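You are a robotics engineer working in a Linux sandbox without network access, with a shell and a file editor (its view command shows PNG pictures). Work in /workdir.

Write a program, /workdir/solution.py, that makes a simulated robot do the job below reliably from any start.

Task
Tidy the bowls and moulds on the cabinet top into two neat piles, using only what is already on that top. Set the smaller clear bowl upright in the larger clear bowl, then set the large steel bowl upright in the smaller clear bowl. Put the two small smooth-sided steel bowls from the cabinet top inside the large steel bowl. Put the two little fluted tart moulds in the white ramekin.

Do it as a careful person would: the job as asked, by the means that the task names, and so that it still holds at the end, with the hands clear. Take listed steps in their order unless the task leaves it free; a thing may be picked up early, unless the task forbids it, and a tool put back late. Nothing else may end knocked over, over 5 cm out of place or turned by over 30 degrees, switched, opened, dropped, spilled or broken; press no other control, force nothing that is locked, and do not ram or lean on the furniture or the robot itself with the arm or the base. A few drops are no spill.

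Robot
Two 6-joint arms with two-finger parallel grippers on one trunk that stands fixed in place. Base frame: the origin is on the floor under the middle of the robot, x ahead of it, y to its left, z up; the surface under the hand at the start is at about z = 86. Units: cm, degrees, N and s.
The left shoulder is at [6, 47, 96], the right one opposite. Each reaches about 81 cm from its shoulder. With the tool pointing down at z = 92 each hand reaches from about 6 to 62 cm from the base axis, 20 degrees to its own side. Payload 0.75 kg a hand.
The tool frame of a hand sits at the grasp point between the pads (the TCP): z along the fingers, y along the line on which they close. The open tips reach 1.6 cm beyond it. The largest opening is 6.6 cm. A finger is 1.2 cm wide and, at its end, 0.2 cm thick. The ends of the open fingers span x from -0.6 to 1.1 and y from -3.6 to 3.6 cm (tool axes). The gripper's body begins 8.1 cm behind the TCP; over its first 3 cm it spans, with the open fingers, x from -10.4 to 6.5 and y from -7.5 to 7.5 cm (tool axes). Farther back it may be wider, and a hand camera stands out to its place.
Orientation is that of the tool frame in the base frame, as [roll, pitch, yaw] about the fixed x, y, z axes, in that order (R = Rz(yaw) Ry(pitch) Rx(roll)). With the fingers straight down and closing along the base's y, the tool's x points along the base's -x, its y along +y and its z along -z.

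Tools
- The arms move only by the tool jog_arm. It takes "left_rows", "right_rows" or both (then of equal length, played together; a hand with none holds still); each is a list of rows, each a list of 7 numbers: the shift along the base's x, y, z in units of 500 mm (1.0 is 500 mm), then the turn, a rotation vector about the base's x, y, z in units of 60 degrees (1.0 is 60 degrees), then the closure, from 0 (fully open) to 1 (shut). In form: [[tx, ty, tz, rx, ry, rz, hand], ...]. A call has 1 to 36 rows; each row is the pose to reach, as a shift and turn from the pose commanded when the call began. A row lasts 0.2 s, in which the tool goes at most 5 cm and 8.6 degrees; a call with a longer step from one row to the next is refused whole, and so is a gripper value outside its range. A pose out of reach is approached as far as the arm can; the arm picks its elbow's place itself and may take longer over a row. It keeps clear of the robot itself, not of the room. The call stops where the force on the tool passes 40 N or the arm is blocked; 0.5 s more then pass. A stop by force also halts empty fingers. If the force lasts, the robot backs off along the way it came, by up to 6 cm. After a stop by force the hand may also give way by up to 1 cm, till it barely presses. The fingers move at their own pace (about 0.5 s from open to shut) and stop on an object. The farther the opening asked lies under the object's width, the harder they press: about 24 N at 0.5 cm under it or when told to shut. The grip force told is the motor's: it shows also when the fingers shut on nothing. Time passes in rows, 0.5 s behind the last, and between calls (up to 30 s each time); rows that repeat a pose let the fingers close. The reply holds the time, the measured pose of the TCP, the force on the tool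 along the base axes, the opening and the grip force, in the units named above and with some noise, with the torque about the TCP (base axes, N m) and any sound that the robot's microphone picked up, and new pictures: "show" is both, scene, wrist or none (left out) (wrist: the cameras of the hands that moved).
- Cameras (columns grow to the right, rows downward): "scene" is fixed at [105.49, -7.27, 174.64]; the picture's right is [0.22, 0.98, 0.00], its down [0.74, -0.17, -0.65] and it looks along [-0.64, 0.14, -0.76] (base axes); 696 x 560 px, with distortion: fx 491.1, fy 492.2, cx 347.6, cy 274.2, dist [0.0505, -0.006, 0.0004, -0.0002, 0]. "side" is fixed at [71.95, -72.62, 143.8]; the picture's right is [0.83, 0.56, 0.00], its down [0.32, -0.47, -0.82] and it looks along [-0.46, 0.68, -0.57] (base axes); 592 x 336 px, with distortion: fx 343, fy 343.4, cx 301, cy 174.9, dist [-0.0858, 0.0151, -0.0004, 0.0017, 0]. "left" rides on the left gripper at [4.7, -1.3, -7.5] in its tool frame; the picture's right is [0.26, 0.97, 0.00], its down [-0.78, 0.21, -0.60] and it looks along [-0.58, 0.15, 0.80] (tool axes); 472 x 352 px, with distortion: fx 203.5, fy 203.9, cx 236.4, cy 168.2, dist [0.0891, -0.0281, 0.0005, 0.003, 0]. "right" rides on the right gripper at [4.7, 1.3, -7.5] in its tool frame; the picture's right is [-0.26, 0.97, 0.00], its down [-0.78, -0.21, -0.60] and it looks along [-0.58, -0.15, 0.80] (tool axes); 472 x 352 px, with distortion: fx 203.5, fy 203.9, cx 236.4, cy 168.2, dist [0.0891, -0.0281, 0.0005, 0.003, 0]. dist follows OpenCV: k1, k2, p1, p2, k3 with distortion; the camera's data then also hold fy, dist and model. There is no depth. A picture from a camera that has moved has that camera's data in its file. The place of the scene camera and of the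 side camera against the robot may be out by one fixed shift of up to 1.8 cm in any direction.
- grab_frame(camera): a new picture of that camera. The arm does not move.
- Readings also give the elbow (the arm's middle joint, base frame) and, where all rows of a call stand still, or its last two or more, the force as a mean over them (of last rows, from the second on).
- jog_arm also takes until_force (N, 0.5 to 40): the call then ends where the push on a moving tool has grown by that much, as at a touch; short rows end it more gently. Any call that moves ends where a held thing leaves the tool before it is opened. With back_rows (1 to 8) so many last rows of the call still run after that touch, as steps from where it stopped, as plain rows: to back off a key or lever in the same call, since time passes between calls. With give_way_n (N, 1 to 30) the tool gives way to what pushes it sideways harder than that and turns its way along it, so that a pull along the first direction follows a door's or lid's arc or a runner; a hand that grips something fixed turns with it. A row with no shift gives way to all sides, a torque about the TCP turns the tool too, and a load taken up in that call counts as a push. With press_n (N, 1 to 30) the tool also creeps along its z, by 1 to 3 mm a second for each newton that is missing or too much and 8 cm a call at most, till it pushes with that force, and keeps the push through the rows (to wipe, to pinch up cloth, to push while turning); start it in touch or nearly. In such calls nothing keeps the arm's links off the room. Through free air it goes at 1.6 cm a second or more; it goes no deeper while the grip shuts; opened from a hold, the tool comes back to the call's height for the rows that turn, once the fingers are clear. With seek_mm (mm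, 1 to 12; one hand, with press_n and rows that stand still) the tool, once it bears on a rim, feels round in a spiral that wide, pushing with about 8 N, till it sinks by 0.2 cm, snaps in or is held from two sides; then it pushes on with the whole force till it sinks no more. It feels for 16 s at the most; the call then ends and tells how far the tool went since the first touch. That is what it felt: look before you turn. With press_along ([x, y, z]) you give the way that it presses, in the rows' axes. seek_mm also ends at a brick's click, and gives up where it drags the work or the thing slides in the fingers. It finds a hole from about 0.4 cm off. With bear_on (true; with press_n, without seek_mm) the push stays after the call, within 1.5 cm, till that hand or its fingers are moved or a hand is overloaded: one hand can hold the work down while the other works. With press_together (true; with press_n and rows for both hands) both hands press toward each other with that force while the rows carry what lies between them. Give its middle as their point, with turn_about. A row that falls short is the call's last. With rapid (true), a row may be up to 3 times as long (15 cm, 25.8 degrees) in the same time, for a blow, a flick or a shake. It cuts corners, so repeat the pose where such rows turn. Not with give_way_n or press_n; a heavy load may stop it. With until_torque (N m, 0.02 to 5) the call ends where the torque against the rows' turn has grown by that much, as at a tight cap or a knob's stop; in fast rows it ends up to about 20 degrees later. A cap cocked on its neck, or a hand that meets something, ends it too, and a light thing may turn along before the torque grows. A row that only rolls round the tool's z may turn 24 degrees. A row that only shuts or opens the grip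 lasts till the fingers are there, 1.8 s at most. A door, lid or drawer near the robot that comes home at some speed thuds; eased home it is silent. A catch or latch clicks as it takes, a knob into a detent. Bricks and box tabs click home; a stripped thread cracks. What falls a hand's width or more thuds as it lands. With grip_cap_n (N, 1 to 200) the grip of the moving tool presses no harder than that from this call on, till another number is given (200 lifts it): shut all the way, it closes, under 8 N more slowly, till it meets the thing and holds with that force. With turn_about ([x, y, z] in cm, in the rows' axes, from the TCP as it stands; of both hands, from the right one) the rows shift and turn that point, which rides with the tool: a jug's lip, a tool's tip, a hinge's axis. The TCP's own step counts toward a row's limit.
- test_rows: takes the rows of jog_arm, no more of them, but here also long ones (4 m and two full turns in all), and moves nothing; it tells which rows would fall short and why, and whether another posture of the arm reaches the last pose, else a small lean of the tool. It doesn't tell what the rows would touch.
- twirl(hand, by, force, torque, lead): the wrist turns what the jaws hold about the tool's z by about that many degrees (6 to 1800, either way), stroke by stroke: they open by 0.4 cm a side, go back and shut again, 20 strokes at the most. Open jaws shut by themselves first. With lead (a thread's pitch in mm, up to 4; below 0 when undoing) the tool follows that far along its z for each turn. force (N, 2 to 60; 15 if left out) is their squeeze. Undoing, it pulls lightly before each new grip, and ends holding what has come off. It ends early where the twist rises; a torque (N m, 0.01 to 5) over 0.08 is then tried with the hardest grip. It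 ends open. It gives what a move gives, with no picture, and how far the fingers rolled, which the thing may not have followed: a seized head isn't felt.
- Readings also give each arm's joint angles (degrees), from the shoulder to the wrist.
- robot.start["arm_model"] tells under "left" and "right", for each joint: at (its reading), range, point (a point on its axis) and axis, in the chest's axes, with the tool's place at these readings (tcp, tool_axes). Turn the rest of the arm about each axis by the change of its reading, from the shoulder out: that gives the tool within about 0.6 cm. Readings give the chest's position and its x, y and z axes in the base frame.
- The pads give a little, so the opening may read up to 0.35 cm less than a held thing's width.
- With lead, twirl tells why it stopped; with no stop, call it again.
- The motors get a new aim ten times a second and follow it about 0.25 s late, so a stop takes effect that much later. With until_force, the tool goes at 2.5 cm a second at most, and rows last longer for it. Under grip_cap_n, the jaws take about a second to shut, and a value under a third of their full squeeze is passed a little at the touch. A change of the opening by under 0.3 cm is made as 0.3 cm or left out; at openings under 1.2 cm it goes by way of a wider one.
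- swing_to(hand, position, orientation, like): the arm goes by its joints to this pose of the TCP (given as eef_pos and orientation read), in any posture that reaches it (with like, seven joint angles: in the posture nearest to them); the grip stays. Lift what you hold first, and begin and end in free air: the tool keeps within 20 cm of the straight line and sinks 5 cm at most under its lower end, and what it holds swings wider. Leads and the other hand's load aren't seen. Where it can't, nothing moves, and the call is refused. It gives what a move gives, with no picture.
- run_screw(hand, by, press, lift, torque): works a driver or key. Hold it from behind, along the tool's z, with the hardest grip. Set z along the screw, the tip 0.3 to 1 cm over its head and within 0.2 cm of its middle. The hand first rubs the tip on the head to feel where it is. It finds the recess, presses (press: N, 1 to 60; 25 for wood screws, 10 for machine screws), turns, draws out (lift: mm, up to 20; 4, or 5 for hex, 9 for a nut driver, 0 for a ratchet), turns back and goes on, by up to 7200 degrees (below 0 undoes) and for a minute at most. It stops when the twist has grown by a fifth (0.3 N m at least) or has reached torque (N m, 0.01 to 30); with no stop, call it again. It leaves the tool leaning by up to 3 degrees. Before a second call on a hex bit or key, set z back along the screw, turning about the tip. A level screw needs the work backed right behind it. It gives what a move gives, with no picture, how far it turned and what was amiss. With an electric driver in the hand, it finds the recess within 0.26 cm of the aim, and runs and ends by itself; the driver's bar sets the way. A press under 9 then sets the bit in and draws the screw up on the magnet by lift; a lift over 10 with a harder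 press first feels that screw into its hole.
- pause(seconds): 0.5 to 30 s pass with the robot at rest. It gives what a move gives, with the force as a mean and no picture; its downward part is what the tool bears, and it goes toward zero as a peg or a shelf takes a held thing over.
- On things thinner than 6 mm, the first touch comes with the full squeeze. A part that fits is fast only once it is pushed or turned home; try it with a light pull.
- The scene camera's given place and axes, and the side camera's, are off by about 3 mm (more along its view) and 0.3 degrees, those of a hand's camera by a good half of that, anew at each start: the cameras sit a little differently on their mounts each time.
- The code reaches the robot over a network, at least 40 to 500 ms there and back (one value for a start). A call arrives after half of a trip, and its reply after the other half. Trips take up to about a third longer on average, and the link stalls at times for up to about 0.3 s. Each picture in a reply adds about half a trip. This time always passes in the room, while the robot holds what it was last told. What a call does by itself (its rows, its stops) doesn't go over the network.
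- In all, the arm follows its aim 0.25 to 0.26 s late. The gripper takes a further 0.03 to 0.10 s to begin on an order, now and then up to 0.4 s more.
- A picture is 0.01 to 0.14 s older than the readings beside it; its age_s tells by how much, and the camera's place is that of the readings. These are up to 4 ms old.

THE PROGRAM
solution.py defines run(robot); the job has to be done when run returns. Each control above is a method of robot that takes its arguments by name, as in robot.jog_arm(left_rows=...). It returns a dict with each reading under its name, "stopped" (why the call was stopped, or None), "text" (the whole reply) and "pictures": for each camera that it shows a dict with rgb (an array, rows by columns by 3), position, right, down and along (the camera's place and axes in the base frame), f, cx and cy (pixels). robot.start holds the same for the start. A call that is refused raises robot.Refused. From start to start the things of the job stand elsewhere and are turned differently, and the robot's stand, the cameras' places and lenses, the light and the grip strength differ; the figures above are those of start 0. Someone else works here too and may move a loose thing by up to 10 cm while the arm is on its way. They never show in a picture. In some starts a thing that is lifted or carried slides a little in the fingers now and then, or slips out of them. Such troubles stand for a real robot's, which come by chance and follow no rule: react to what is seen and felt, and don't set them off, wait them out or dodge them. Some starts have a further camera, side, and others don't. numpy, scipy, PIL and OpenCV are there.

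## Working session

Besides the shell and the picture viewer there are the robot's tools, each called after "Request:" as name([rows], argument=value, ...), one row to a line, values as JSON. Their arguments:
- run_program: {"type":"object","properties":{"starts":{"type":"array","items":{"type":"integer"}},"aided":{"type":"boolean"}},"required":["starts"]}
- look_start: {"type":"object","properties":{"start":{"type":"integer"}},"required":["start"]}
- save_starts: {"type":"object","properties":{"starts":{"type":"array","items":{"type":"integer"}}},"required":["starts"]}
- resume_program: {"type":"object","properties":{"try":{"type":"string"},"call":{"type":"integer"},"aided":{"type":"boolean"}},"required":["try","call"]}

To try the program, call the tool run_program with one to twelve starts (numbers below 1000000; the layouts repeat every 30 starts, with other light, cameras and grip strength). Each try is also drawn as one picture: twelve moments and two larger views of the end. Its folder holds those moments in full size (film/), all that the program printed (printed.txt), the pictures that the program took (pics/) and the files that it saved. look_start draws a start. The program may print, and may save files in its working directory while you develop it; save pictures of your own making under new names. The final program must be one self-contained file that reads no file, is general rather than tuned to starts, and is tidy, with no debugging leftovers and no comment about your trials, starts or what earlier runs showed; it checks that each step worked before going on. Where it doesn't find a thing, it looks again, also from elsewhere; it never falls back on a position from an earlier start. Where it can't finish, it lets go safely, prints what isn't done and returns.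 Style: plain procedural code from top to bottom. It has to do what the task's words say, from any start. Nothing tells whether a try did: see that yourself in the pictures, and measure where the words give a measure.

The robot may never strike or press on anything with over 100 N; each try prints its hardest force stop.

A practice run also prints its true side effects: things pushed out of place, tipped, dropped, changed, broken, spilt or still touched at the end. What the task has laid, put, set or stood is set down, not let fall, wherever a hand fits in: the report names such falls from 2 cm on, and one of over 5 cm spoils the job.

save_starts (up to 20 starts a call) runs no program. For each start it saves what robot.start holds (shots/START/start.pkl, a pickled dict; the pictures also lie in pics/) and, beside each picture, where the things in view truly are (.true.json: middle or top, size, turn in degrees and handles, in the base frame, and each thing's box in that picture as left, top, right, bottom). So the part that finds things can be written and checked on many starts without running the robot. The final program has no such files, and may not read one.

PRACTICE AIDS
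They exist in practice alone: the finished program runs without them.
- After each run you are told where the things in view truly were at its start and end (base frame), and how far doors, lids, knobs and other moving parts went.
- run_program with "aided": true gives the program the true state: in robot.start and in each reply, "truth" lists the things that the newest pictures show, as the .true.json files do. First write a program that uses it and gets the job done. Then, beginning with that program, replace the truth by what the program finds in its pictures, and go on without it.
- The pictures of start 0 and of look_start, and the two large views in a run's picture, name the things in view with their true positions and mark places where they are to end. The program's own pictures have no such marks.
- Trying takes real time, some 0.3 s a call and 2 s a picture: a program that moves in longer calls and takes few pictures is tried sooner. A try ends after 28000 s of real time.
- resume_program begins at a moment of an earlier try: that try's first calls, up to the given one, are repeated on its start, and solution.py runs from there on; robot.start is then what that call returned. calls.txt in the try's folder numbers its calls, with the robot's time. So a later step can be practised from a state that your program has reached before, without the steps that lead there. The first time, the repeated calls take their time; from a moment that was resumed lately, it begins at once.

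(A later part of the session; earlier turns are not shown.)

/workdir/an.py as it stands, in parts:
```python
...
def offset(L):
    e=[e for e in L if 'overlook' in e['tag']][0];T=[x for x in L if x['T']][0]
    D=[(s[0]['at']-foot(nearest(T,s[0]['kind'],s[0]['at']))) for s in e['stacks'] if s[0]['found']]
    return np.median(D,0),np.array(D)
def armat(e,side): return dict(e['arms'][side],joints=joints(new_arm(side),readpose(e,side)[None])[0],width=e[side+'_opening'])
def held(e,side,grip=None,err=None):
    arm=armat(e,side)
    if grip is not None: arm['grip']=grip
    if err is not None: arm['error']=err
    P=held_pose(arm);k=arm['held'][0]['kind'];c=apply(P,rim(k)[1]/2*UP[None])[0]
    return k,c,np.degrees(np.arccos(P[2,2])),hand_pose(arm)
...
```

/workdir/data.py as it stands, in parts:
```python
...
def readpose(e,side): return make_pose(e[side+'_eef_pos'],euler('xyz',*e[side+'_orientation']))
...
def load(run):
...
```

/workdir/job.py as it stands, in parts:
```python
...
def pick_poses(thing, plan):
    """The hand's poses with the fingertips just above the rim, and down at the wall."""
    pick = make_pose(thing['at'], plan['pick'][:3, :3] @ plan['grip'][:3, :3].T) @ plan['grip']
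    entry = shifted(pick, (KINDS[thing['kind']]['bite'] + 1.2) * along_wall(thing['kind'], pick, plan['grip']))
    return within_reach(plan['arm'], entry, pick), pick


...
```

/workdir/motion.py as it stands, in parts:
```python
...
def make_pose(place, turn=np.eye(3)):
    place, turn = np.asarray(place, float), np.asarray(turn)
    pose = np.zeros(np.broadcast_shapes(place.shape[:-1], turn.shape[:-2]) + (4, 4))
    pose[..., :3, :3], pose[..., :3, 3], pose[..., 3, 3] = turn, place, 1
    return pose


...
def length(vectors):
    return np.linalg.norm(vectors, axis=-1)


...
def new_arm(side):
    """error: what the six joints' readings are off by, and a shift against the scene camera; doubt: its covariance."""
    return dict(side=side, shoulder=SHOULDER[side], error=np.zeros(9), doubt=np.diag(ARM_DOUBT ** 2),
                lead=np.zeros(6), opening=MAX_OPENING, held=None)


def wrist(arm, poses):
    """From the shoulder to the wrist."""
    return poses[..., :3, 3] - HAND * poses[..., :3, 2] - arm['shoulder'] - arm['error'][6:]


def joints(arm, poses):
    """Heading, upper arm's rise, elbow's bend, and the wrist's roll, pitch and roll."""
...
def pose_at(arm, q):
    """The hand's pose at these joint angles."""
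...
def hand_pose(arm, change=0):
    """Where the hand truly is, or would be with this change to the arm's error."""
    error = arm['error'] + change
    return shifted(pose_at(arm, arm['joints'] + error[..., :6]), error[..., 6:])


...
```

```bash
cd /workdir && export OMP_NUM_THREADS=1 OPENBLAS_NUM_THREADS=1 && cat > endt.py <<'E'
from tr import *
for g in sys.argv[1:]:
    o={'cup':[],'mould':[]}
    for r in sorted(glob.glob('runs/'+g+'*')):
        L=load(r);T=[e for e in L if e['T']][-1]['T']
        for k in o:
            t=max([x for x in T if x['kind']==k],key=lambda x:x['centre'][2]);o[k].append((t['tilt'],t['centre'][2]))
    for k in o: print(g,k,' '.join(f'{a}/{b:.1f}' for a,b in o[k]))
E
python3 endt.py 009 010 011; cat tr.py; python3 tr.py 011_start66 52 72; python3 tr.py 011_start69 128 140;python3 tr.py 011_start69 255 268
```

```text
009 cup 4/92.1 9/92.2 10/92.2 2/92.1 31/91.9 22/91.9 9/92.1 6/92.1 29/91.8 18/92.1 6/92.0 7/92.1
009 mould 3/89.3 2/89.3 13/89.3 2/89.3 3/89.4 7/89.3 12/89.3 3/89.3 3/89.4 11/89.3 22/89.6 7/89.3
010 cup 9/92.1 10/92.2 4/92.1 8/92.1 12/92.0 22/92.2 10/92.2 9/92.0 5/92.1 12/92.2 2/92.1 11/92.1
010 mould 6/89.3 3/89.3 21/89.7 10/89.3 12/89.3 10/89.3 9/89.3 6/89.3 5/89.3 9/89.3 12/89.6 3/89.3
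011 cup 10/92.0 9/92.0 25/91.8 11/92.1 16/92.0 10/92.1 13/92.0 11/92.2 12/92.0 2/92.1 20/92.2 8/92.2
011 mould 24/89.5 16/89.7 7/89.3 24/89.8 1/89.3 9/89.3 10/89.3 23/89.6 11/89.3 12/89.3 23/89.6 25/89.8
from data import *
def nearest(e,kind,at):
    T=[t for t in e['T'] if t['kind']==kind]
    if not T: return None
    return min(T,key=lambda t:length((np.array(t['centre'])-at)*[1,1,.5]))
def foot(t): return np.array(t['centre'])-rim(t['kind'])[1]/2*UP
def trace(run,a=0,b=9999):
    L=load(run)
    for e in L[a:b]:
        for n in e['notes']:
            f=n['f']
            if f=='sight':
                th=face(n['before'][3]);(n['r'] is not None or n['by']=='refine') and print('      sight',th['kind'],None if n['r'] is None else (n['r']-th['at'])[:2],'sc %.1f'%sc if n['r'] is not None else '',n['by'])
            elif f=='climb': sc=n['r'][0]
            elif f=='best_near' and n['by']=='let_go': print('      rest %.1f'%n['r'][0])
            elif f=='locate':
                st=n['before'][2];th=face(st);t=nearest(e,th['kind'],n['r'][1]);print('      locate',th['kind'],'%.1f'%n['r'][0],n['r'][1][:2],'err',(n['r'][1]-foot(t))[:2],n['by'])
            elif f=='best_near' and n['by']=='join_pile': print('      inside %.1f'%n['r'][0],n['r'][1])
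            elif f=='measure_grip':
                g0,g1=(n['before'][0]['grip'],n['r'][1]) if n['r'] else (n['before'][1]['grip'],n['after'][1]['grip']);d=np.linalg.inv(g1)@g0
                print('      grip sc %.1f'%sc,d[:3,3],Rotation.from_matrix(d[:3,:3]).as_rotvec(degrees=True))
            elif f=='plan_step': print('      plan',n['r'] and (n['before'][1][0]['kind'],n['r']['arm']['side'],round(n['r']['cost'],1),n['r']['spot']))
            elif f!='best_near': print('     ',f,n['r'] if f!='join_pile' else '')
        c=e['call'] or {}
        if 'camera' in c: print(e['n'],e['tag'],c['camera']);continue
        for side in SHOULDER:
            if side+'_rows' in c:
                arm=dict(e['arms'][side],joints=joints(new_arm(side),readpose(e,side)[None])[0])
                print(e['n'],e['tag'],side,len(c[side+'_rows']),hand_pose(arm)[:3,3],'w %.2f'%e[side+'_opening'],'F',np.array(e[side+'_ft_force']).round(0),e['stopped'] or '',[(t['kind'],foot(t),t['tilt']) for t in e['T'] if arm['held'] and t['kind']==arm['held'][0]['kind']][:1] if e.get('truth') else '')
if __name__=='__main__': trace('runs/'+sys.argv[1],*map(int,sys.argv[2:]))
52 pick_up/settle/follow right 3 [ 50.55 -18.11  95.1 ] w 3.60 F [-13.  -4.  -1.]  []
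53 pick_up/settle/follow right 3 [ 50.45 -18.24  94.78] w 3.60 F [-14.  -6.  -2.]  []
54 pick_up/follow right 6 [ 50.79 -18.28  90.97] w 3.60 F [4. 3. 6.]  []
55 pick_up/settle/follow right 3 [ 50.91 -18.23  91.17] w 3.60 F [-12.  -6.  -3.]  []
56 pick_up/set_fingers right 2 [ 50.9  -18.2   91.17] w 0.58 F [-12.  -6.   0.]  []
57 pick_up/follow right 6 [ 51.1  -18.08  94.29] w 0.19 F [ -1.  -0. -11.]  [('steel', array([ 58.3 , -17.9 ,  86.15]), 4)]
      pick_up True
58 hand_view right
59 fixed_views scene
60 fixed_views side
      grip sc 14.5 [-0.3  -0.11  0.12] [-5.25  1.3   0.88]
      locate ramekin 7.2 [ 34.99 -11.04] err [-1.31  0.16] track
      locate cup 11.1 [33.2  14.03] err [-1.2   0.33] track
      locate cup 11.1 [34.55 38.43] err [-1.45  0.43] track
      locate mould 11.3 [30.82 -0.19] err [-1.38  0.11] track
      locate mould 5.8 [ 42.69 -24.44] err [-1.31 -0.14] track
      locate big 16.0 [51.87  3.04] err [-1.13  0.04] track
61 put_down/carry/travel/follow right 16 [ 50.81 -16.55 100.01] w 0.00 F [-2. -2. -2.] stopped in row 5 (right hand): the held thing left the tool; the commanded pose is now the measured one [('steel', array([ 59.2 , -18.  ,  85.95]), 0)]
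      carry False
      put_down False
      put_down False
62 give_up_hold/let_go/set_fingers right 2 [ 50.82 -16.57 100.  ] w 2.40 F [-3. -2. -2.]  [('steel', array([ 59.2 , -18.  ,  85.95]), 0)]
63 give_up_hold/let_go/follow right 7 [ 50.77 -16.37 103.52] w 2.40 F [ -6.  -4. -10.]  [('steel', array([ 59.2 , -18.  ,  85.95]), 0)]
64 give_up_hold/let_go/hand_view right
65 give_up_hold/let_go/fixed_views scene
66 give_up_hold/let_go/fixed_views side
      grip sc -10.0 [ 0.  0. -0.] [ 0. -0. -0.]
      rest -11.7
67 give_up_hold/let_go/follow right 3 [ 50.71 -16.46 104.2 ] w 2.40 F [-9. -6. -9.]  []
68 join_pile/inspect/fly/travel/follow right 6 [ 50.08  -5.73 105.48] w 2.40 F [-19. -14.  -7.]  []
69 join_pile/inspect/hand_view right
      sight cup [ 0.15 -0.04] sc 3.6 calibrate
      sight big None  refine
70 join_pile/park/fly/travel/follow right 19 [ 24.75 -47.33 111.58] w 2.40 F [10.  1.  8.]  []
71 join_pile/fixed_views scene
128 pick_up/settle/follow left 3 [44.48 19.52 91.19] w 2.99 F [10. -9. -3.]  []
129 pick_up/settle/follow left 3 [44.47 19.66 91.32] w 2.99 F [ 4. -3. -9.]  []
130 pick_up/follow left 6 [44.42 19.06 89.74] w 2.99 F [ 2. -3.  6.]  []
131 pick_up/settle/follow left 3 [44.46 19.21 88.93] w 2.99 F [-3.  4.  3.]  []
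132 pick_up/set_fingers left 2 [44.48 19.24 88.9 ] w 0.85 F [-3.  5.  4.]  []
133 pick_up/follow left 6 [44.74 19.2  92.21] w 0.00 F [-1.  3.  0.] stopped in row 6 (left hand): the held thing left the tool; the commanded pose is now the measured one [('cup', array([53.7, -6.6, 87.2]), 0)]
      pick_up True
      put_down False
      put_down False
134 give_up_hold/let_go/set_fingers left 2 [44.75 19.18 92.21] w 2.41 F [ 1. -2.  1.]  [('cup', array([53.7, -6.6, 87.2]), 0)]
135 give_up_hold/let_go/follow left 7 [44.76 19.43 95.32] w 2.41 F [-0. -1. -9.]  [('cup', array([53.7, -6.6, 87.2]), 0)]
136 give_up_hold/let_go/hand_view left
137 give_up_hold/let_go/fixed_views scene
138 give_up_hold/let_go/fixed_views side
      grip sc -13.7 [ 0.  0. -0.] [-0.  0.  0.]
      rest -3.5
139 give_up_hold/let_go/follow left 4 [44.89 19.46 97.08] w 2.41 F [ 0.  1. -9.]  []
255 pick_up/settle/follow right 3 [31.23 -2.46 90.88] w 2.55 F [12. 27.  1.]  []
256 pick_up/settle/follow right 3 [31.23 -2.45 91.37] w 2.55 F [ 5. 10. -5.]  []
257 pick_up/follow right 6 [31.82 -3.46 89.86] w 2.55 F [12. 26.  1.]  []
258 pick_up/settle/follow right 3 [31.73 -3.14 90.25] w 2.55 F [ -9. -20.  -2.]  []
259 pick_up/set_fingers right 2 [31.74 -3.12 90.24] w 0.14 F [-10. -23.  -0.]  []
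260 pick_up/follow right 6 [31.67 -3.25 92.25] w 0.14 F [-0. -3. -8.]  [('mould', array([32.7 , -6.4 , 88.15]), 4)]
      pick_up True
261 hand_view right
262 fixed_views scene
263 fixed_views side
      grip sc 20.9 [ 0.15 -0.01  0.72] [-0.36 -3.2  -1.24]
      locate ramekin 28.8 [ 33.07 -21.51] err [ 0.37 -0.01] track
      locate steel 31.8 [54.05 -6.75] err [ 0.35 -0.05] track
264 put_down/carry/travel/follow right 29 [ 30.9  -19.27  97.91] w 0.00 F [2. 2. 1.] stopped in row 23 (right hand): the held thing left the tool; the commanded pose is now the measured one [('mould', array([ 35.  , -12.8 ,  86.05]), 0)]
      carry False
      put_down False
      put_down False
265 give_up_hold/let_go/set_fingers right 2 [ 30.88 -19.25  97.91] w 2.41 F [-1.  1.  0.]  [('mould', array([ 35.  , -12.8 ,  86.05]), 0)]
266 give_up_hold/let_go/follow right 7 [ 30.47 -19.35 101.29] w 2.41 F [ 0.  1. -9.]  [('mould', array([ 35.  , -12.8 ,  86.05]), 0)]
267 give_up_hold/let_go/hand_view right
```

```bash
cd /workdir && export OMP_NUM_THREADS=1 OPENBLAS_NUM_THREADS=1 && python3 tr.py 011_start69 83 92 | grep -v "locate.*survey"; python3 tr.py 011_start69 149 161 | grep -v "locate.*survey"; python3 tr.py 011_start69 225 260 | grep -v "locate.*survey"
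```

```text
      inside 24.3 [54.   -6.79 86.8 ]
      locate steel -inf [54.36 -6.18] err [0.66 0.52] join_pile
      join_pile 
      plan ('cup', 'right', np.float64(1.2), None)
83 pick_up/inspect/fly/travel/follow right 20 [38.02  0.89 96.87] w 3.03 F [-15. -19.  -5.]  []
84 pick_up/inspect/hand_view right
      sight cup [0.22 0.36] sc 1.0 calibrate
      sight cup [-0.1  -0.08] sc 8.1 refine
85 pick_up/follow right 7 [34.54  1.56 92.71] w 3.03 F [16. 20.  1.]  []
86 pick_up/hand_view right
      sight cup [0.33 0.47] sc 0.5 calibrate
      sight cup None  refine
87 pick_up/still_there/fixed_views scene
88 pick_up/still_there/fixed_views side
      locate cup 17.4 [38.43  7.97] err [ 0.43 -0.23] track
      pick_up False
89 park/fly/travel/follow right 21 [ 24.95 -47.   111.71] w 3.03 F [9. 2. 6.]  []
90 fixed_views scene
91 fixed_views side
      locate cup 6.1 [45.52 15.67] err [0.12 0.07] join_pile
      join_pile 
      plan ('cup', 'left', np.float64(2.8), None)
149 pick_up/inspect/fly/travel/follow left 23 [38.6  15.66 95.56] w 2.99 F [ 2. -3.  5.]  []
150 pick_up/inspect/hand_view left
      sight cup [ 0.12 -0.09] sc 8.7 refine
151 pick_up/follow left 10 [44.98 19.77 91.55] w 2.99 F [-1. -1.  6.]  []
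152 pick_up/hand_view left
      sight cup [-0.14  0.11] sc 4.3 refine
153 pick_up/settle/follow left 3 [44.8  19.68 91.24] w 2.99 F [ 6. -6.  2.]  []
154 pick_up/settle/follow left 3 [44.7  19.67 91.21] w 2.99 F [ 8. -5. -4.]  []
155 pick_up/settle/follow left 3 [44.52 19.84 91.28] w 2.99 F [ 2. -1. -9.]  []
156 pick_up/follow left 5 [44.98 19.15 90.2 ] w 2.99 F [ 2. -2.  6.]  []
157 pick_up/set_fingers left 2 [44.96 19.16 90.16] w 2.99 F [ 2. -1.  5.]  []
158 pick_up/follow left 4 [45.07 19.85 91.88] w 2.99 F [ -1.   0. -10.]  []
      pick_up False
159 park/fly/travel/follow left 24 [ 25.02  46.66 110.78] w 2.99 F [ 9. -2.  3.]  []
160 fixed_views scene
      locate mould -inf [ 33.5  -20.95] err [0.6  0.65] join_pile
      join_pile 
      plan ('mould', 'right', np.float64(1.1), None)
225 pick_up/inspect/fly/travel/follow right 18 [32.05 -3.23 95.03] w 2.55 F [-4. -8.  2.]  []
226 pick_up/inspect/hand_view right
      sight ramekin [ 0.22 -0.77] sc 6.9 calibrate
      sight mould [-0.04 -0.09] sc 2.6 refine
227 pick_up/follow right 6 [31.46 -2.68 90.95] w 2.55 F [ 5. 11.  4.]  []
228 pick_up/hand_view right
      sight mould [-0.14 -0.12] sc 0.6 refine
229 pick_up/settle/follow right 3 [31.12 -2.66 90.58] w 2.55 F [10. 22.  2.]  []
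230 pick_up/settle/follow right 3 [31.13 -2.61 91.12] w 2.55 F [ 0. -3. -9.]  []
231 pick_up/follow right 5 [31.98 -3.3  90.41] w 2.55 F [11. 26. -0.]  []
232 pick_up/set_fingers right 2 [31.98 -3.33 90.42] w 2.55 F [11. 24. -0.]  []
233 pick_up/follow right 4 [30.86 -2.48 91.45] w 2.55 F [-11. -24.  -4.]  []
      pick_up False
234 park/fly/travel/follow right 20 [ 24.84 -46.81 111.17] w 2.55 F [10.  0.  6.]  []
235 fixed_views scene
236 fixed_views side
      plan ('mould', 'right', np.float64(1.1), None)
237 pick_up/inspect/fly/travel/follow right 18 [32.33 -3.64 94.94] w 2.55 F [-10. -22.  -2.]  []
238 pick_up/inspect/hand_view right
      sight ramekin [ 0.17 -0.42] sc 5.9 calibrate
      sight mould [-0.03 -0.07] sc 1.7 refine
239 pick_up/follow right 6 [31.31 -2.5  91.12] w 2.55 F [ 5. 10.  5.]  []
240 pick_up/hand_view right
      sight ramekin [ 0.2  -0.52] sc 0.2 calibrate
      sight mould [-0.2  -0.03] sc 1.3 refine
241 pick_up/settle/follow right 3 [31.17 -2.47 90.65] w 2.55 F [10. 21.  2.]  []
242 pick_up/settle/follow right 3 [31.1  -2.53 90.9 ] w 2.55 F [ 3.  4. -8.]  []
243 pick_up/settle/follow right 3 [31.08 -2.45 91.6 ] w 2.55 F [-1. -3. -9.]  []
244 pick_up/follow right 6 [31.75 -3.12 90.35] w 2.55 F [12. 26.  2.]  []
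245 pick_up/set_fingers right 2 [31.75 -3.13 90.36] w 2.55 F [10. 23. -1.]  []
246 pick_up/follow right 4 [31.2  -2.57 91.56] w 2.55 F [-11. -24.  -4.]  []
      pick_up False
247 park/fly/travel/follow right 20 [ 24.87 -46.72 111.3 ] w 2.55 F [10.  2.  7.]  []
248 fixed_views scene
249 fixed_views side
      plan ('mould', 'right', np.float64(1.1), None)
250 pick_up/inspect/fly/travel/follow right 18 [32.16 -3.58 94.89] w 2.55 F [-1. -2.  4.]  []
251 pick_up/inspect/hand_view right
      sight ramekin [ 0.1  -0.33] sc 6.8 calibrate
      sight mould [-0.01  0.02] sc 2.5 refine
252 pick_up/follow right 6 [31.36 -2.26 91.45] w 2.55 F [3. 5. 7.]  []
253 pick_up/hand_view right
      sight ramekin [ 0.12 -0.23] sc 0.4 calibrate
      sight mould [-0.11 -0.12] sc 1.2 refine
254 pick_up/settle/follow right 3 [31.13 -2.48 90.68] w 2.55 F [ 8. 18.  3.]  []
255 pick_up/settle/follow right 3 [31.23 -2.46 90.88] w 2.55 F [12. 27.  1.]  []
256 pick_up/settle/follow right 3 [31.23 -2.45 91.37] w 2.55 F [ 5. 10. -5.]  []
257 pick_up/follow right 6 [31.82 -3.46 89.86] w 2.55 F [12. 26.  1.]  []
258 pick_up/settle/follow right 3 [31.73 -3.14 90.25] w 2.55 F [ -9. -20.  -2.]  []
259 pick_up/set_fingers right 2 [31.74 -3.12 90.24] w 0.14 F [-10. -23.  -0.]  []
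```

```bash
cd /workdir && export OMP_NUM_THREADS=1 OPENBLAS_NUM_THREADS=1 && cat > play.py <<'E'
from data import *
np.set_printoptions(precision=2,suppress=True,linewidth=170)
def series(run):
    L=load(run);cmd={s:readpose(L[0],s) for s in SHOULDER};out=[]
    prev={s:joints(new_arm(s),cmd[s][None])[0] for s in SHOULDER}
    for e in L[1:]:
        c=e['call'] or {}
        for s in SHOULDER:
            if s+'_rows' in c:
                R=np.array(c[s+'_rows']);P=make_pose(cmd[s][:3,3]+50*R[:,:3],Rotation.from_rotvec(60*R[:,3:6],degrees=True).as_matrix()@cmd[s][:3,:3])
                qc=joints(new_arm(s),np.concatenate([cmd[s][None],P]));m=readpose(e,s);q=joints(new_arm(s),m[None])[0]
                cmd[s]=m if e['stopped'] else P[-1]
                out.append(dict(n=e['n'],tag=e['tag'],side=s,qc=qc,q=q,q0=prev[s],stop=e['stopped'],lead=e['arms'][s]['lead'],F=np.array(e[s+'_ft_force']),held=bool(e['arms'][s]['held'])));prev[s]=q
    return out
if __name__=='__main__':
    if len(sys.argv)>2:
        for x in series('runs/'+sys.argv[1]):
            if int(sys.argv[2])<=x['n']<int(sys.argv[3]): print(x['n'],x['side'][0],'dcmd',x['qc'][-1]-x['qc'][0],'dq',x['q']-x['q0'],'off',x['qc'][-1]-x['q'],'lead',x['lead'])
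    else:
      for r in sorted(glob.glob('runs/'+sys.argv[1]+'*')):
        S=series(r)
        for s in SHOULDER:
            o=[];stopped=False;U=[]
            for x in S:
                if x['side']==s:
                    stopped=stopped or bool(x['stop'])
                    if not stopped and not x['held']: U.append(x)
            if len(U)<8: continue
            off=np.array([x['qc'][-1]-x['q'] for x in U])
            print(r[-7:],s[0],len(U),'half range',(np.percentile(off,92,0)-np.percentile(off,8,0))/2,'mid',(np.percentile(off,92,0)+np.percentile(off,8,0))/2)
E
python3 play.py 011; python3 play.py 011_start69 237 247; python3 play.py 011_start69 151 158
```

```text
start60 l 21 half range [0.53 1.92 1.39 2.33 1.07 2.82] mid [-0.04  0.56  0.17  2.35 -0.24 -2.45]
start60 r 42 half range [0.66 2.42 1.38 1.   1.61 0.91] mid [ 0.42  1.24  0.93 -0.52 -1.61  0.67]
start63 l 18 half range [0.64 2.22 1.4  3.15 1.23 3.64] mid [-0.18  0.51  0.34  2.71 -0.3  -3.27]
start63 r 37 half range [0.87 1.73 1.23 1.29 1.77 1.25] mid [ 0.6   0.74  0.53 -0.73 -1.31  1.22]
start64 l 20 half range [0.44 1.14 0.82 0.53 0.49 0.67] mid [ 0.06  0.69  0.13  0.56 -0.22 -0.42]
start64 r 9 half range [0.56 0.65 1.18 0.25 1.38 0.43] mid [ 0.35  0.53  1.13 -0.81 -1.97  0.92]
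start65 l 13 half range [0.44 1.59 0.96 1.22 0.41 1.23] mid [-0.04  1.14  0.61  1.35 -0.3  -1.05]
start65 r 56 half range [0.4  1.75 1.21 0.67 1.14 0.99] mid [ 0.45  0.97  0.65 -1.28 -1.74  1.4 ]
start66 l 28 half range [0.51 1.89 0.84 0.79 0.39 0.94] mid [ 0.3   0.85  0.15 -0.19 -0.06  0.54]
start66 r 11 half range [0.47 0.93 1.03 0.36 0.91 0.64] mid [ 0.94  0.5   1.04 -0.77 -2.05  0.58]
start67 l 19 half range [0.51 2.16 1.02 3.41 0.66 3.71] mid [-0.13  0.56  0.06  3.18 -0.03 -3.34]
start67 r 42 half range [0.78 1.71 1.34 0.97 1.66 0.93] mid [ 0.78  0.2   0.53 -0.63 -1.37  0.77]
start69 l 20 half range [0.43 1.36 0.64 2.15 0.55 2.43] mid [-0.13  0.57  0.65  2.42 -0.36 -2.43]
start69 r 59 half range [0.57 1.44 1.81 0.79 1.81 0.62] mid [ 0.63  0.31 -0.53 -0.43 -0.21  0.57]
start73 l 28 half range [0.65 2.41 1.3  1.98 1.33 2.53] mid [-0.09  0.88  0.65  2.   -0.58 -2.49]
start73 r 31 half range [0.57 1.72 1.08 0.78 0.93 1.17] mid [ 0.84  0.55  0.68 -1.58 -2.17  1.72]
start75 l 19 half range [0.53 2.15 1.68 2.91 1.18 3.29] mid [-0.14  0.59 -0.29  2.53 -0.31 -2.77]
start75 r 40 half range [0.66 1.62 1.01 0.56 0.94 0.68] mid [ 0.69  0.96  0.81 -0.95 -2.1   0.95]
start80 l 51 half range [0.48 1.77 1.1  1.17 0.75 1.24] mid [ 0.05  0.81 -0.56  0.58  0.32 -0.71]
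start80 r 18 half range [0.66 1.88 0.9  0.86 1.21 1.01] mid [ 1.01  0.78  2.01 -1.59 -2.78  1.64]
start86 l 32 half range [0.35 1.98 0.93 1.1  0.6  1.36] mid [ 0.13  0.27 -0.06 -0.35  0.18  0.71]
start86 r 28 half range [0.72 1.51 1.18 1.07 1.68 1.2 ] mid [ 0.67  0.32  1.11 -1.03 -1.92  1.53]
start91 l 30 half range [0.36 1.51 0.98 1.08 0.54 1.21] mid [-0.04  0.83  0.11  1.19 -0.25 -1.03]
start91 r 53 half range [0.63 1.67 1.47 0.85 1.37 0.68] mid [ 0.63  0.82 -0.07 -0.5  -0.69  0.6 ]
237 r dcmd [ 66.23 -79.19 -68.93 -17.04   6.45  85.33] dq [ 67.4  -76.66 -65.09 -17.66   3.78  86.34] off [ 0.38 -1.57 -3.13 -0.56  1.72  0.15] lead [ 0.25 -1.1   0.55  0.15 -0.45  0.35]
239 r dcmd [ 1.32  0.35  7.01  1.32 -8.33  3.72] dq [ 1.22 -0.53  5.78  1.36 -7.68  3.47] off [ 0.48 -0.69 -1.9  -0.61  1.07  0.41] lead [ 0.25 -1.1   0.55  0.35 -0.45  0.35]
241 r dcmd [ 0.31  1.1   0.76 -0.53 -0.33  0.12] dq [ 0.26 -0.04  0.85 -0.22 -0.7   0.33] off [ 0.52  0.45 -1.99 -0.91  1.44  0.2 ] lead [ 0.25 -0.63  0.55  0.14 -0.45  0.35]
242 r dcmd [ 0.04  1.05 -0.33 -0.15  0.71 -0.35] dq [ 0.22  0.25  0.07 -0.45  0.29 -0.11] off [ 0.35  1.25 -2.39 -0.61  1.86 -0.04] lead [ 0.25 -0.14  0.52  0.08 -0.2   0.22]
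243 r dcmd [-0.29  0.65 -0.43  0.63  0.22 -0.09] dq [-0.02  0.53 -0.48  0.2   0.5  -0.13] off [ 0.08  1.37 -2.34 -0.19  1.57 -0.  ] lead [ 0.13  0.18  0.45  0.33 -0.16  0.17]
244 r dcmd [-1.16  1.78  6.62  0.18 -5.93  0.98] dq [-1.12  1.76  5.35  0.41 -5.16  0.37] off [ 0.05  1.4  -1.06 -0.42  0.81  0.61] lead [-0.25  1.1   0.55  0.35 -0.45  0.35]
245 r dcmd [0. 0. 0. 0. 0. 0.] dq [-0.01  0.01 -0.    0.02  0.03  0.08] off [ 0.06  1.39 -1.06 -0.44  0.78  0.52] lead [-0.25  1.1   0.55  0.35 -0.45  0.35]
246 r dcmd [ 1.47 -4.11 -6.22 -0.99  5.64 -1.24] dq [ 1.05 -1.69 -5.07 -0.67  5.   -0.82] off [ 0.49 -1.03 -2.22 -0.76  1.43  0.11] lead [ 0.25 -1.1  -0.55 -0.35  0.45 -0.35]
151 l dcmd [ 11.54  -4.77   2.34   6.09 -12.86  -0.38] dq [ 11.46  -4.81   2.14   5.   -12.75   0.62] off [ 0.17 -0.59  0.63  0.84 -0.62 -0.86] lead [ 0.25 -1.1   0.55  0.35 -0.45 -0.35]
153 l dcmd [-0.81  0.82  0.87  1.67 -0.19 -1.63] dq [-0.38  0.02  0.99  1.84 -0.65 -1.93] off [-0.26  0.21  0.5   0.67 -0.16 -0.56] lead [-0.08 -0.76  0.55  0.35 -0.45 -0.35]
154 l dcmd [-0.17  0.77 -0.22 -0.31  0.77  0.52] dq [-0.24  0.03  0.2   0.59  0.17 -0.03] off [-0.19  0.96  0.08 -0.23  0.45 -0.01] lead [-0.15 -0.43  0.47  0.23 -0.13 -0.14]
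155 l dcmd [ 0.22  0.7  -0.59 -1.28  0.52  0.51] dq [-0.06  0.24 -0.05 -1.03  0.75  0.11] off [ 0.09  1.42 -0.46 -0.48  0.22  0.39] lead [-0.06 -0.13  0.25 -0.31  0.07  0.08]
156 l dcmd [-0.27 -4.03  1.26  6.   -3.49 -6.67] dq [-0.04 -1.75  0.77  5.62 -3.34 -6.38] off [-0.14 -0.87  0.03 -0.09  0.08  0.1 ] lead [-0.25 -1.1   0.55  0.35 -0.45 -0.35]
157 l dcmd [0. 0. 0. 0. 0. 0.] dq [-0.02 -0.03  0.05  0.06  0.01 -0.03] off [-0.12 -0.84 -0.02 -0.16  0.07  0.13] lead [-0.25 -1.1   0.55  0.35 -0.45 -0.35]
```

```bash
cd /workdir && export OMP_NUM_THREADS=1 OPENBLAS_NUM_THREADS=1 && cat > play2.py <<'E'
from play import *
import os
if not os.path.exists('series.pkl'): pickle.dump({r:series(r) for g in('009','010','011') for r in sorted(glob.glob('runs/'+g+'*'))},open('series.pkl','wb'))
A=pickle.load(open('series.pkl','rb'))
def evalu(P,mode,decay=1.0):
    E=[];T=[]
    for r,S in A.items():
        for s in SHOULDER:
            o=np.zeros(6);last=np.zeros(6)
            for x in S:
                if x['side']!=s: continue
                o0=last if mode=='A' else o*decay
                oo=o0.copy()
                for d in np.diff(x['qc'],axis=0): oo=np.clip(oo+d,-P,P)
                dc=x['qc'][-1]-x['qc'][0];pred=dc-(oo-o0);err=x['q']-x['q0']-pred
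                if not x['stop'] and 'set_fingers' not in x['tag'] and 'fly' not in x['tag'] and 'travel' not in x['tag']: E.append(err);T.append(x['tag'])
                o=np.clip(oo-err,-P,P) if mode=='B' else oo
                if mode=='B2':
                    dq=x['q']-x['q0'];o=np.clip(oo-err*(abs(dq)<2.0),-P,P)
                if x['stop']: o=np.zeros(6)
                last=x['lead']*(not x['stop'])
    return np.array(E),np.array(T)
if __name__=='__main__':
    for mode in('A','C','B','B2'):
        for f in(.7,1,1.3):
            E,T=evalu(JOINT_PLAY*f,mode);m=np.array([t=='pick_up/follow' for t in T]);n=np.array(['settle' in t for t in T])
            print(mode,f,len(E),'all',np.sqrt((E**2).mean(0)),'pick',np.sqrt((E[m]**2).mean(0)),'settle',np.sqrt((E[n]**2).mean(0)))
E
python3 play2.py
```

```text
A 0.7 2366 all [0.17 0.55 0.54 0.46 0.49 0.52] pick [0.18 0.64 0.58 0.65 0.53 0.72] settle [0.15 0.3  0.39 0.35 0.4  0.4 ]
A 1 2366 all [0.2  0.37 0.6  0.48 0.55 0.54] pick [0.21 0.45 0.65 0.65 0.59 0.73] settle [0.18 0.2  0.44 0.39 0.46 0.45]
A 1.3 2366 all [0.23 0.37 0.69 0.51 0.63 0.58] pick [0.26 0.45 0.76 0.66 0.68 0.75] settle [0.22 0.31 0.51 0.43 0.52 0.5 ]
C 0.7 2366 all [0.13 0.58 0.48 0.42 0.45 0.49] pick [0.14 0.67 0.51 0.6  0.46 0.69] settle [0.12 0.21 0.34 0.32 0.38 0.38]
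C 1 2366 all [0.18 0.34 0.59 0.47 0.56 0.54] pick [0.19 0.41 0.63 0.63 0.58 0.71] settle [0.18 0.17 0.42 0.38 0.46 0.44]
C 1.3 2366 all [0.25 0.38 0.74 0.55 0.69 0.61] pick [0.26 0.53 0.8  0.68 0.72 0.77] settle [0.23 0.18 0.53 0.44 0.54 0.52]
B 0.7 2366 all [0.15 0.7  0.53 0.41 0.4  0.49] pick [0.19 0.75 0.61 0.59 0.43 0.7 ] settle [0.14 0.28 0.42 0.29 0.35 0.35]
B 1 2366 all [0.18 0.58 0.58 0.43 0.47 0.51] pick [0.22 0.59 0.69 0.61 0.52 0.71] settle [0.16 0.31 0.42 0.32 0.37 0.37]
B 1.3 2366 all [0.23 0.6  0.66 0.48 0.57 0.54] pick [0.27 0.7  0.79 0.64 0.63 0.74] settle [0.2  0.36 0.43 0.35 0.41 0.4 ]
B2 0.7 2366 all [0.12 0.61 0.48 0.4  0.41 0.48] pick [0.14 0.7  0.52 0.58 0.42 0.68] settle [0.11 0.24 0.35 0.31 0.36 0.37]
B2 1 2366 all [0.16 0.37 0.57 0.44 0.5  0.51] pick [0.19 0.43 0.62 0.6  0.52 0.69] settle [0.12 0.19 0.4  0.34 0.43 0.41]
B2 1.3 2366 all [0.21 0.37 0.7  0.49 0.62 0.56] pick [0.27 0.52 0.77 0.64 0.65 0.74] settle [0.15 0.2  0.5  0.39 0.5  0.47]
```

```bash
cd /workdir && export OMP_NUM_THREADS=1 OPENBLAS_NUM_THREADS=1 && cat > desc.py <<'E'
from an import *
import job as J
rows=[]
for g in sys.argv[1:]:
  for run in sorted(glob.glob('runs/'+g+'*')):
    L=load(run);cur=None
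    for i,e in enumerate(L):
        for n in e['notes']:
            if n['f']=='plan_step' and n['r']: plan=n['r'];side=plan['arm']['side'];th0=n['before'][1][0]
        if e['tag']=='pick_up/set_fingers' and L[i-1]['tag'] in('pick_up/follow','pick_up/settle/follow'):
            j=i-1
            while L[j]['tag']!='pick_up/follow': j-=1
            th=min([s[0] for s in e['stacks'] if s[0]['kind']==th0['kind']],key=lambda t:length(t['at']-th0['at']))
            entry,pick=J.pick_poses(th,dict(plan,arm=armat(e,side)))
            def er(k):
                H=hand_pose(armat(L[k],side));d=H[:3,3]-pick[:3,3];return np.array([d@pick[:3,1],d[2]])
            He=hand_pose(armat(L[j-1],side))[:3,3]-entry[:3,3]
            rows.append((run[5:],e['n'],th['kind'],np.r_[He@pick[:3,1],He[2]],er(j),er(i-1),e['arms'][side]['opening'],e[side+'_opening'],i-1-j))
P=lambda x:np.percentile(x,[0,2,10,50,90,98,100],axis=0).T.round(2)
print(len(rows));print('entry (across,z)\n',P([r[3] for r in rows]));print('descent\n',P([r[4] for r in rows]));print('final\n',P([r[5] for r in rows]))
for r in rows:
    if r[5][1]>.65 or r[4][1]>1.0: print(*r)
E
python3 desc.py 009 010 011
```

```text
239
entry (across,z)
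 [[-0.38 -0.25 -0.16  0.01  0.13  0.19  0.29]
 [-0.53 -0.33 -0.21 -0.03  0.12  0.25  0.91]]
descent
 [[-0.77 -0.45 -0.22  0.02  0.21  0.42  0.62]
 [-1.12 -0.69 -0.22  0.08  0.47  1.18  1.49]]
final
 [[-0.55 -0.38 -0.22 -0.01  0.16  0.3   0.5 ]
 [-0.85 -0.71 -0.3  -0.05  0.17  1.23  1.49]]
009_start31 54 steel [ 0.03 -0.11] [-0.24  1.49] [-0.24  1.49] 3.6 3.6 0
009_start50 99 steel [-0.15 -0.25] [0.41 1.17] [-0.02 -0.02] 0 0.48 1
010_start42 151 mould [ 0.24 -0.37] [-0.77  1.03] [-0.18  0.23] 0 0.16 1
011_start69 157 cup [-0.22 -0.36] [0.38 1.23] [0.38 1.23] 3.0 2.99 0
011_start69 232 mould [ 0.11 -0.21] [-0.55  1.38] [-0.55  1.38] 2.6 2.55 0
011_start69 245 mould [-0.03  0.27] [-0.42  1.32] [-0.42  1.32] 2.6 2.55 0
011_start69 259 mould [0.02 0.04] [-0.55  0.83] [-0.38  1.23] 0 0.14 1
011_start91 22 mid [-0.13  0.06] [0.19 1.33] [0.19 1.33] 4.4 4.4 0
```

```bash
cd /workdir && export OMP_NUM_THREADS=1 OPENBLAS_NUM_THREADS=1 && cat > play3.py <<'E'
from play import *
from scipy.optimize import minimize
A=pickle.load(open('series.pkl','rb'))
seqs=[[x for x in S if x['side']==s] for S in A.values() for s in SHOULDER]
for S in seqs:
    for x in S:
        x['d']=np.diff(x['qc'],axis=0);x['use']=not x['stop'] and not any(w in x['tag'] for w in('set_fingers','fly','travel'))
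        arm=new_arm(x['side']);P0=pose_at(arm,x['q']);P=pose_at(arm,x['q']+.01*np.eye(6));x['J']=(P[:,:3,3]-P0[:3,3]).T/.01;x['span']=length(wrist(arm,P0))
def ev(P,mode='C',decay=1):
    E=[];C=[];T=[]
    for S in seqs:
        o=np.zeros(6);last=o
        for x in S:
            o0=last if mode=='A' else o*decay;oo=o0
            for d in x['d']: oo=np.minimum(np.maximum(oo+d,-P),P)
            err=x['q']-x['q0']-(x['qc'][-1]-x['qc'][0]-(oo-o0))
            if x['use']: E.append(err);C.append(x['J']@err);T.append(x['tag'])
            o=oo*(not x['stop']);last=x['lead']*(not x['stop'])
    return np.array(E),np.array(C),np.array(T)
def show(name,*a):
    E,C,T=ev(*a);o=name
    for t in('pick_up/follow','put_down/lower/follow','settle'):
        m=np.array([t in x for x in T]);o+=f' {t[-12:]} {np.sqrt((C[m]**2).mean(0))} 99%:{np.percentile(length(C[m]),99):.2f}'
    print(o,np.sqrt((E**2).mean(0)))
show('A',JOINT_PLAY,'A');show('C',JOINT_PLAY)
for f in(0,.3,.5,.7,.85,1,1.15): show(f'f{f}',JOINT_PLAY*[f,max(f,.85),f,f,f,f])
for dec in(.9,.7): show(f'dec{dec}',JOINT_PLAY,'C',dec)
r=minimize(lambda P:(ev(abs(P))[1]**2).sum(1).mean(),JOINT_PLAY,method='Powell',options=dict(maxfev=250,xtol=.02));print(abs(r.x));show('opt',abs(r.x))
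E
time python3 play3.py
```

```text
A ck_up/follow [0.19 0.18 0.34] 99%:1.27 lower/follow [0.19 0.19 0.38] 99%:1.21 settle [0.15 0.14 0.26] 99%:0.89 [0.2  0.37 0.6  0.48 0.55 0.54]
C ck_up/follow [0.19 0.17 0.29] 99%:1.02 lower/follow [0.18 0.18 0.34] 99%:1.19 settle [0.14 0.13 0.23] 99%:0.77 [0.18 0.34 0.59 0.47 0.56 0.54]
f0 ck_up/follow [0.22 0.21 0.54] 99%:1.43 lower/follow [0.17 0.2  0.51] 99%:1.28 settle [0.19 0.19 0.35] 99%:0.92 [0.19 0.44 0.61 0.45 0.42 0.54]
f0.3 ck_up/follow [0.17 0.15 0.47] 99%:1.40 lower/follow [0.12 0.14 0.45] 99%:1.24 settle [0.12 0.11 0.26] 99%:0.85 [0.13 0.44 0.49 0.41 0.37 0.49]
f0.5 ck_up/follow [0.16 0.13 0.44] 99%:1.37 lower/follow [0.11 0.13 0.42] 99%:1.27 settle [0.09 0.09 0.23] 99%:0.84 [0.11 0.44 0.46 0.41 0.39 0.48]
f0.7 ck_up/follow [0.16 0.13 0.42] 99%:1.36 lower/follow [0.13 0.14 0.42] 99%:1.34 settle [0.1  0.09 0.22] 99%:0.83 [0.13 0.44 0.48 0.42 0.45 0.49]
f0.85 ck_up/follow [0.17 0.15 0.41] 99%:1.35 lower/follow [0.15 0.16 0.42] 99%:1.38 settle [0.12 0.11 0.23] 99%:0.84 [0.15 0.44 0.53 0.45 0.5  0.51]
f1 ck_up/follow [0.19 0.17 0.29] 99%:1.02 lower/follow [0.18 0.18 0.34] 99%:1.19 settle [0.14 0.13 0.23] 99%:0.77 [0.18 0.34 0.59 0.47 0.56 0.54]
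f1.15 ck_up/follow [0.21 0.19 0.31] 99%:0.90 lower/follow [0.21 0.21 0.31] 99%:1.20 settle [0.16 0.15 0.25] 99%:0.80 [0.22 0.32 0.66 0.51 0.62 0.57]
dec0.9 ck_up/follow [0.18 0.16 0.34] 99%:1.18 lower/follow [0.17 0.17 0.36] 99%:1.27 settle [0.13 0.13 0.24] 99%:0.79 [0.17 0.38 0.57 0.46 0.53 0.52]
dec0.7 ck_up/follow [0.18 0.15 0.52] 99%:1.40 lower/follow [0.16 0.16 0.47] 99%:1.38 settle [0.12 0.12 0.3 ] 99%:0.85 [0.16 0.52 0.54 0.44 0.5  0.51]
[0.12 1.22 0.35 0.09 0.16 0.  ]
opt ck_up/follow [0.16 0.12 0.24] 99%:0.78 lower/follow [0.11 0.11 0.28] 99%:0.95 settle [0.07 0.07 0.19] 99%:0.63 [0.11 0.32 0.47 0.41 0.37 0.54]
real	0m20.941s
user	0m20.875s
sys	0m0.048s
```

```bash
cd /workdir && export OMP_NUM_THREADS=1 OPENBLAS_NUM_THREADS=1 && cat > m2.py <<'E'
from an import *
np.set_printoptions(precision=1,suppress=True)
K=sys.argv[1]
for g in sys.argv[2:]:
  for run in sorted(glob.glob('runs/'+g+'*')):
    L=load(run)
    I=[i for i,e in enumerate(L) if e['tag']=='put_down/let_go/set_fingers' and any(a['held'] and a['held'][0]['kind']==K for a in e['arms'].values())]
    if not I: continue
    i=I[-1];e=L[i];side=[s for s in SHOULDER if e['arms'][s]['held']][0];off,_=offset(L)
    k,c,tl,H=held(L[i-1],side);u=(c-H[:3,3])[:2];u/=length(u);R=np.array([u,[-u[1],u[0]]])
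    o=f"{run[5:8]}_{run[14:]} op{e['arms'][side]['opening']:.1f} w{e[side+'_opening']:.1f}"
    for j in(i-1,i,i+1,len(L)-1):
        T=L[j]['T'];top=max([t for t in T if t['kind']==K],key=lambda t:t['centre'][2]);b=[t for t in T if t['kind']==('ramekin' if K=='mould' else 'steel')][0]
        if j==i-1: b0=b
        o+=f" |{R@np.subtract(top['centre'],b0['centre'])[:2]}{top['centre'][2]:.1f} t{top['tilt']}"
        if j==i: o+=f" b{R@np.subtract(b['centre'],b0['centre'])[:2]}"
    print(o.replace('[ ','[').replace('  ',' '))
print([t for t in L[-1]['T'] if t['kind']==K][0])
E
python3 m2.py mould 010 011
```

```text
010_41 op1.2 w1.2 |[0.4 -0.1]90.6 t6 |[0.6 -0.2]89.3 t4 b[0.1 0. ] |[0.6 -0.2]89.3 t6 |[0.6 -0.2]89.3 t6
010_42 op1.2 w1.2 |[0.2 -0.2]90.1 t6 |[-0. -0.2]89.3 t4 b[0. 0.] |[0. -0.1]89.3 t3 |[0. -0.1]89.3 t3
010_44 op1.2 w1.2 |[0.3 -0.2]90.1 t6 |[0.1 -0.1]90.2 t4 b[-0.2 0.1] |[-0.1 0. ]89.7 t21 |[-0.1 0. ]89.7 t21
010_46 op1.2 w1.1 |[-0.2 0.2]89.9 t4 |[-0.4 0. ]89.5 t2 b[-0.3 -0. ] |[-0.5 0. ]89.3 t10 |[-0.5 0. ]89.3 t10
010_48 op1.2 w1.2 |[0.4 -0.2]90.4 t3 |[0.3 -0.3]90.1 t10 b[0. 0.] |[-0.2 -0.2]89.3 t12 |[-0.2 -0.2]89.3 t12
010_49 op1.2 w1.1 |[0. -0.2]90.5 t4 |[-0. -0.1]89.4 t6 b[-0.3 -0. ] |[0. -0.2]89.3 t10 |[0. -0.2]89.3 t10
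010_53 op1.2 w1.2 |[0.4 -0.4]90.1 t5 |[0.2 -0.6]90.0 t2 b[-0.4 -0.2] |[-0.1 -0.5]89.3 t9 |[-0.1 -0.5]89.3 t9
010_54 op1.2 w1.1 |[-0.1 -0.2]90.3 t4 |[-0.4 0.2]89.6 t4 b[-0.2 -0. ] |[-0.4 0.3]89.3 t6 |[-0.4 0.3]89.3 t6
010_55 op1.2 w1.2 |[0.3 0.3]90.1 t4 |[0.1 0.2]89.3 t5 b[0. 0.] |[0.1 0.2]89.3 t5 |[0.1 0.2]89.3 t5
010_57 op1.2 w1.1 |[0. 0.]90.1 t5 |[-0.4 -0.2]89.7 t6 b[-0.5 -0.2] |[-0.4 -0.3]89.3 t9 |[-0.4 -0.3]89.3 t9
010_59 op1.2 w1.2 |[0. 0.]90.3 t6 |[-0. -0.1]89.5 t2 b[-0. -0.1] |[-0.4 -0.2]89.6 t12 |[-0.4 -0.2]89.6 t12
010_61 op1.2 w1.2 |[0.5 -0.1]90.0 t4 |[0.4 -0.1]89.4 t2 b[-0.1 0.1] |[0.1 -0.1]89.3 t3 |[0.1 -0.1]89.3 t3
011_60 op1.2 w1.1 |[0.1 0.9]90.0 t11 |[-0.2 0.3]89.5 t24 b[-0.4 -0. ] |[-0.2 0.3]89.5 t24 |[-0.2 0.3]89.5 t24
011_63 op1.2 w1.2 |[-0.1 -0.1]90.0 t8 |[-0.2 0.2]90.1 t5 b[-0.2 0.2] |[-0.5 0.2]89.7 t16 |[-0.5 0.2]89.7 t16
011_64 op1.2 w1.2 |[0. -0.3]89.4 t7 |[-0.3 -0.2]89.4 t5 b[-0.3 -0. ] |[-0.2 -0.2]89.3 t7 |[-0.2 -0.2]89.3 t7
011_65 op1.2 w1.1 |[-0.2 -0.7]90.4 t5 |[-0.4 -0.4]89.8 t12 b[-0.3 -0. ] |[-1. -0.5]89.8 t24 |[-1. -0.5]89.8 t24
011_66 op1.2 w1.2 |[-0.  0.1]89.8 t5 |[-0.1 0.2]89.3 t1 b[-0.1 -0. ] |[-0.2 0.2]89.3 t1 |[-0.2 0.2]89.3 t1
011_67 op1.2 w1.2 |[0.4 0.2]90.3 t5 |[0.2 -0.1]89.4 t4 b[-0.1 0. ] |[0.2 -0.1]89.3 t9 |[0.2 -0.1]89.3 t9
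011_69 op1.2 w1.2 |[0. -0.1]89.8 t7 |[-0.4 0.1]89.5 t5 b[-0.4 -0.1] |[-0.4 -0. ]89.3 t10 |[-0.4 -0. ]89.3 t10
011_73 op1.2 w1.2 |[0.3 0.3]90.3 t8 |[0.2 0.5]90.4 t1 b[-0.3 0.1] |[-0.4 0.6]91.0 t20 |[-0.4 0.2]89.6 t23
011_75 op1.2 w1.2 |[-0. -0.1]91.0 t7 |[-0.1 0. ]89.3 t11 b[0. 0.] |[-0.1 0. ]89.3 t11 |[-0.1 0. ]89.3 t11
011_80 op1.2 w1.2 |[-0.1 -0.3]89.7 t5 |[-0.5 -0.4]89.5 t8 b[-0.5 -0.2] |[-0.8 -0.4]89.3 t12 |[-0.8 -0.4]89.3 t12
011_86 op1.2 w1.2 |[-0.2 0.4]89.8 t6 |[-0.6 0.3]89.9 t0 b[-0.4 -0. ] |[-1.1 0.2]89.6 t23 |[-1.1 0.2]89.6 t23
011_91 op1.2 w1.2 |[0.4 0.3]90.5 t3 |[0.5 0.3]90.3 t10 b[0. 0.] |[0.1 0.1]89.8 t25 |[0.1 0.1]89.8 t25
{'name': 'tart mould', 'centre': [40.0, -18.6, 87.8], 'size': [6.4, 5.5, 2.7], 'yaw': -56.0, 'tilt': 0, 'foot_top_z': [86.4, 89.1], 'kind': 'mould'}
```

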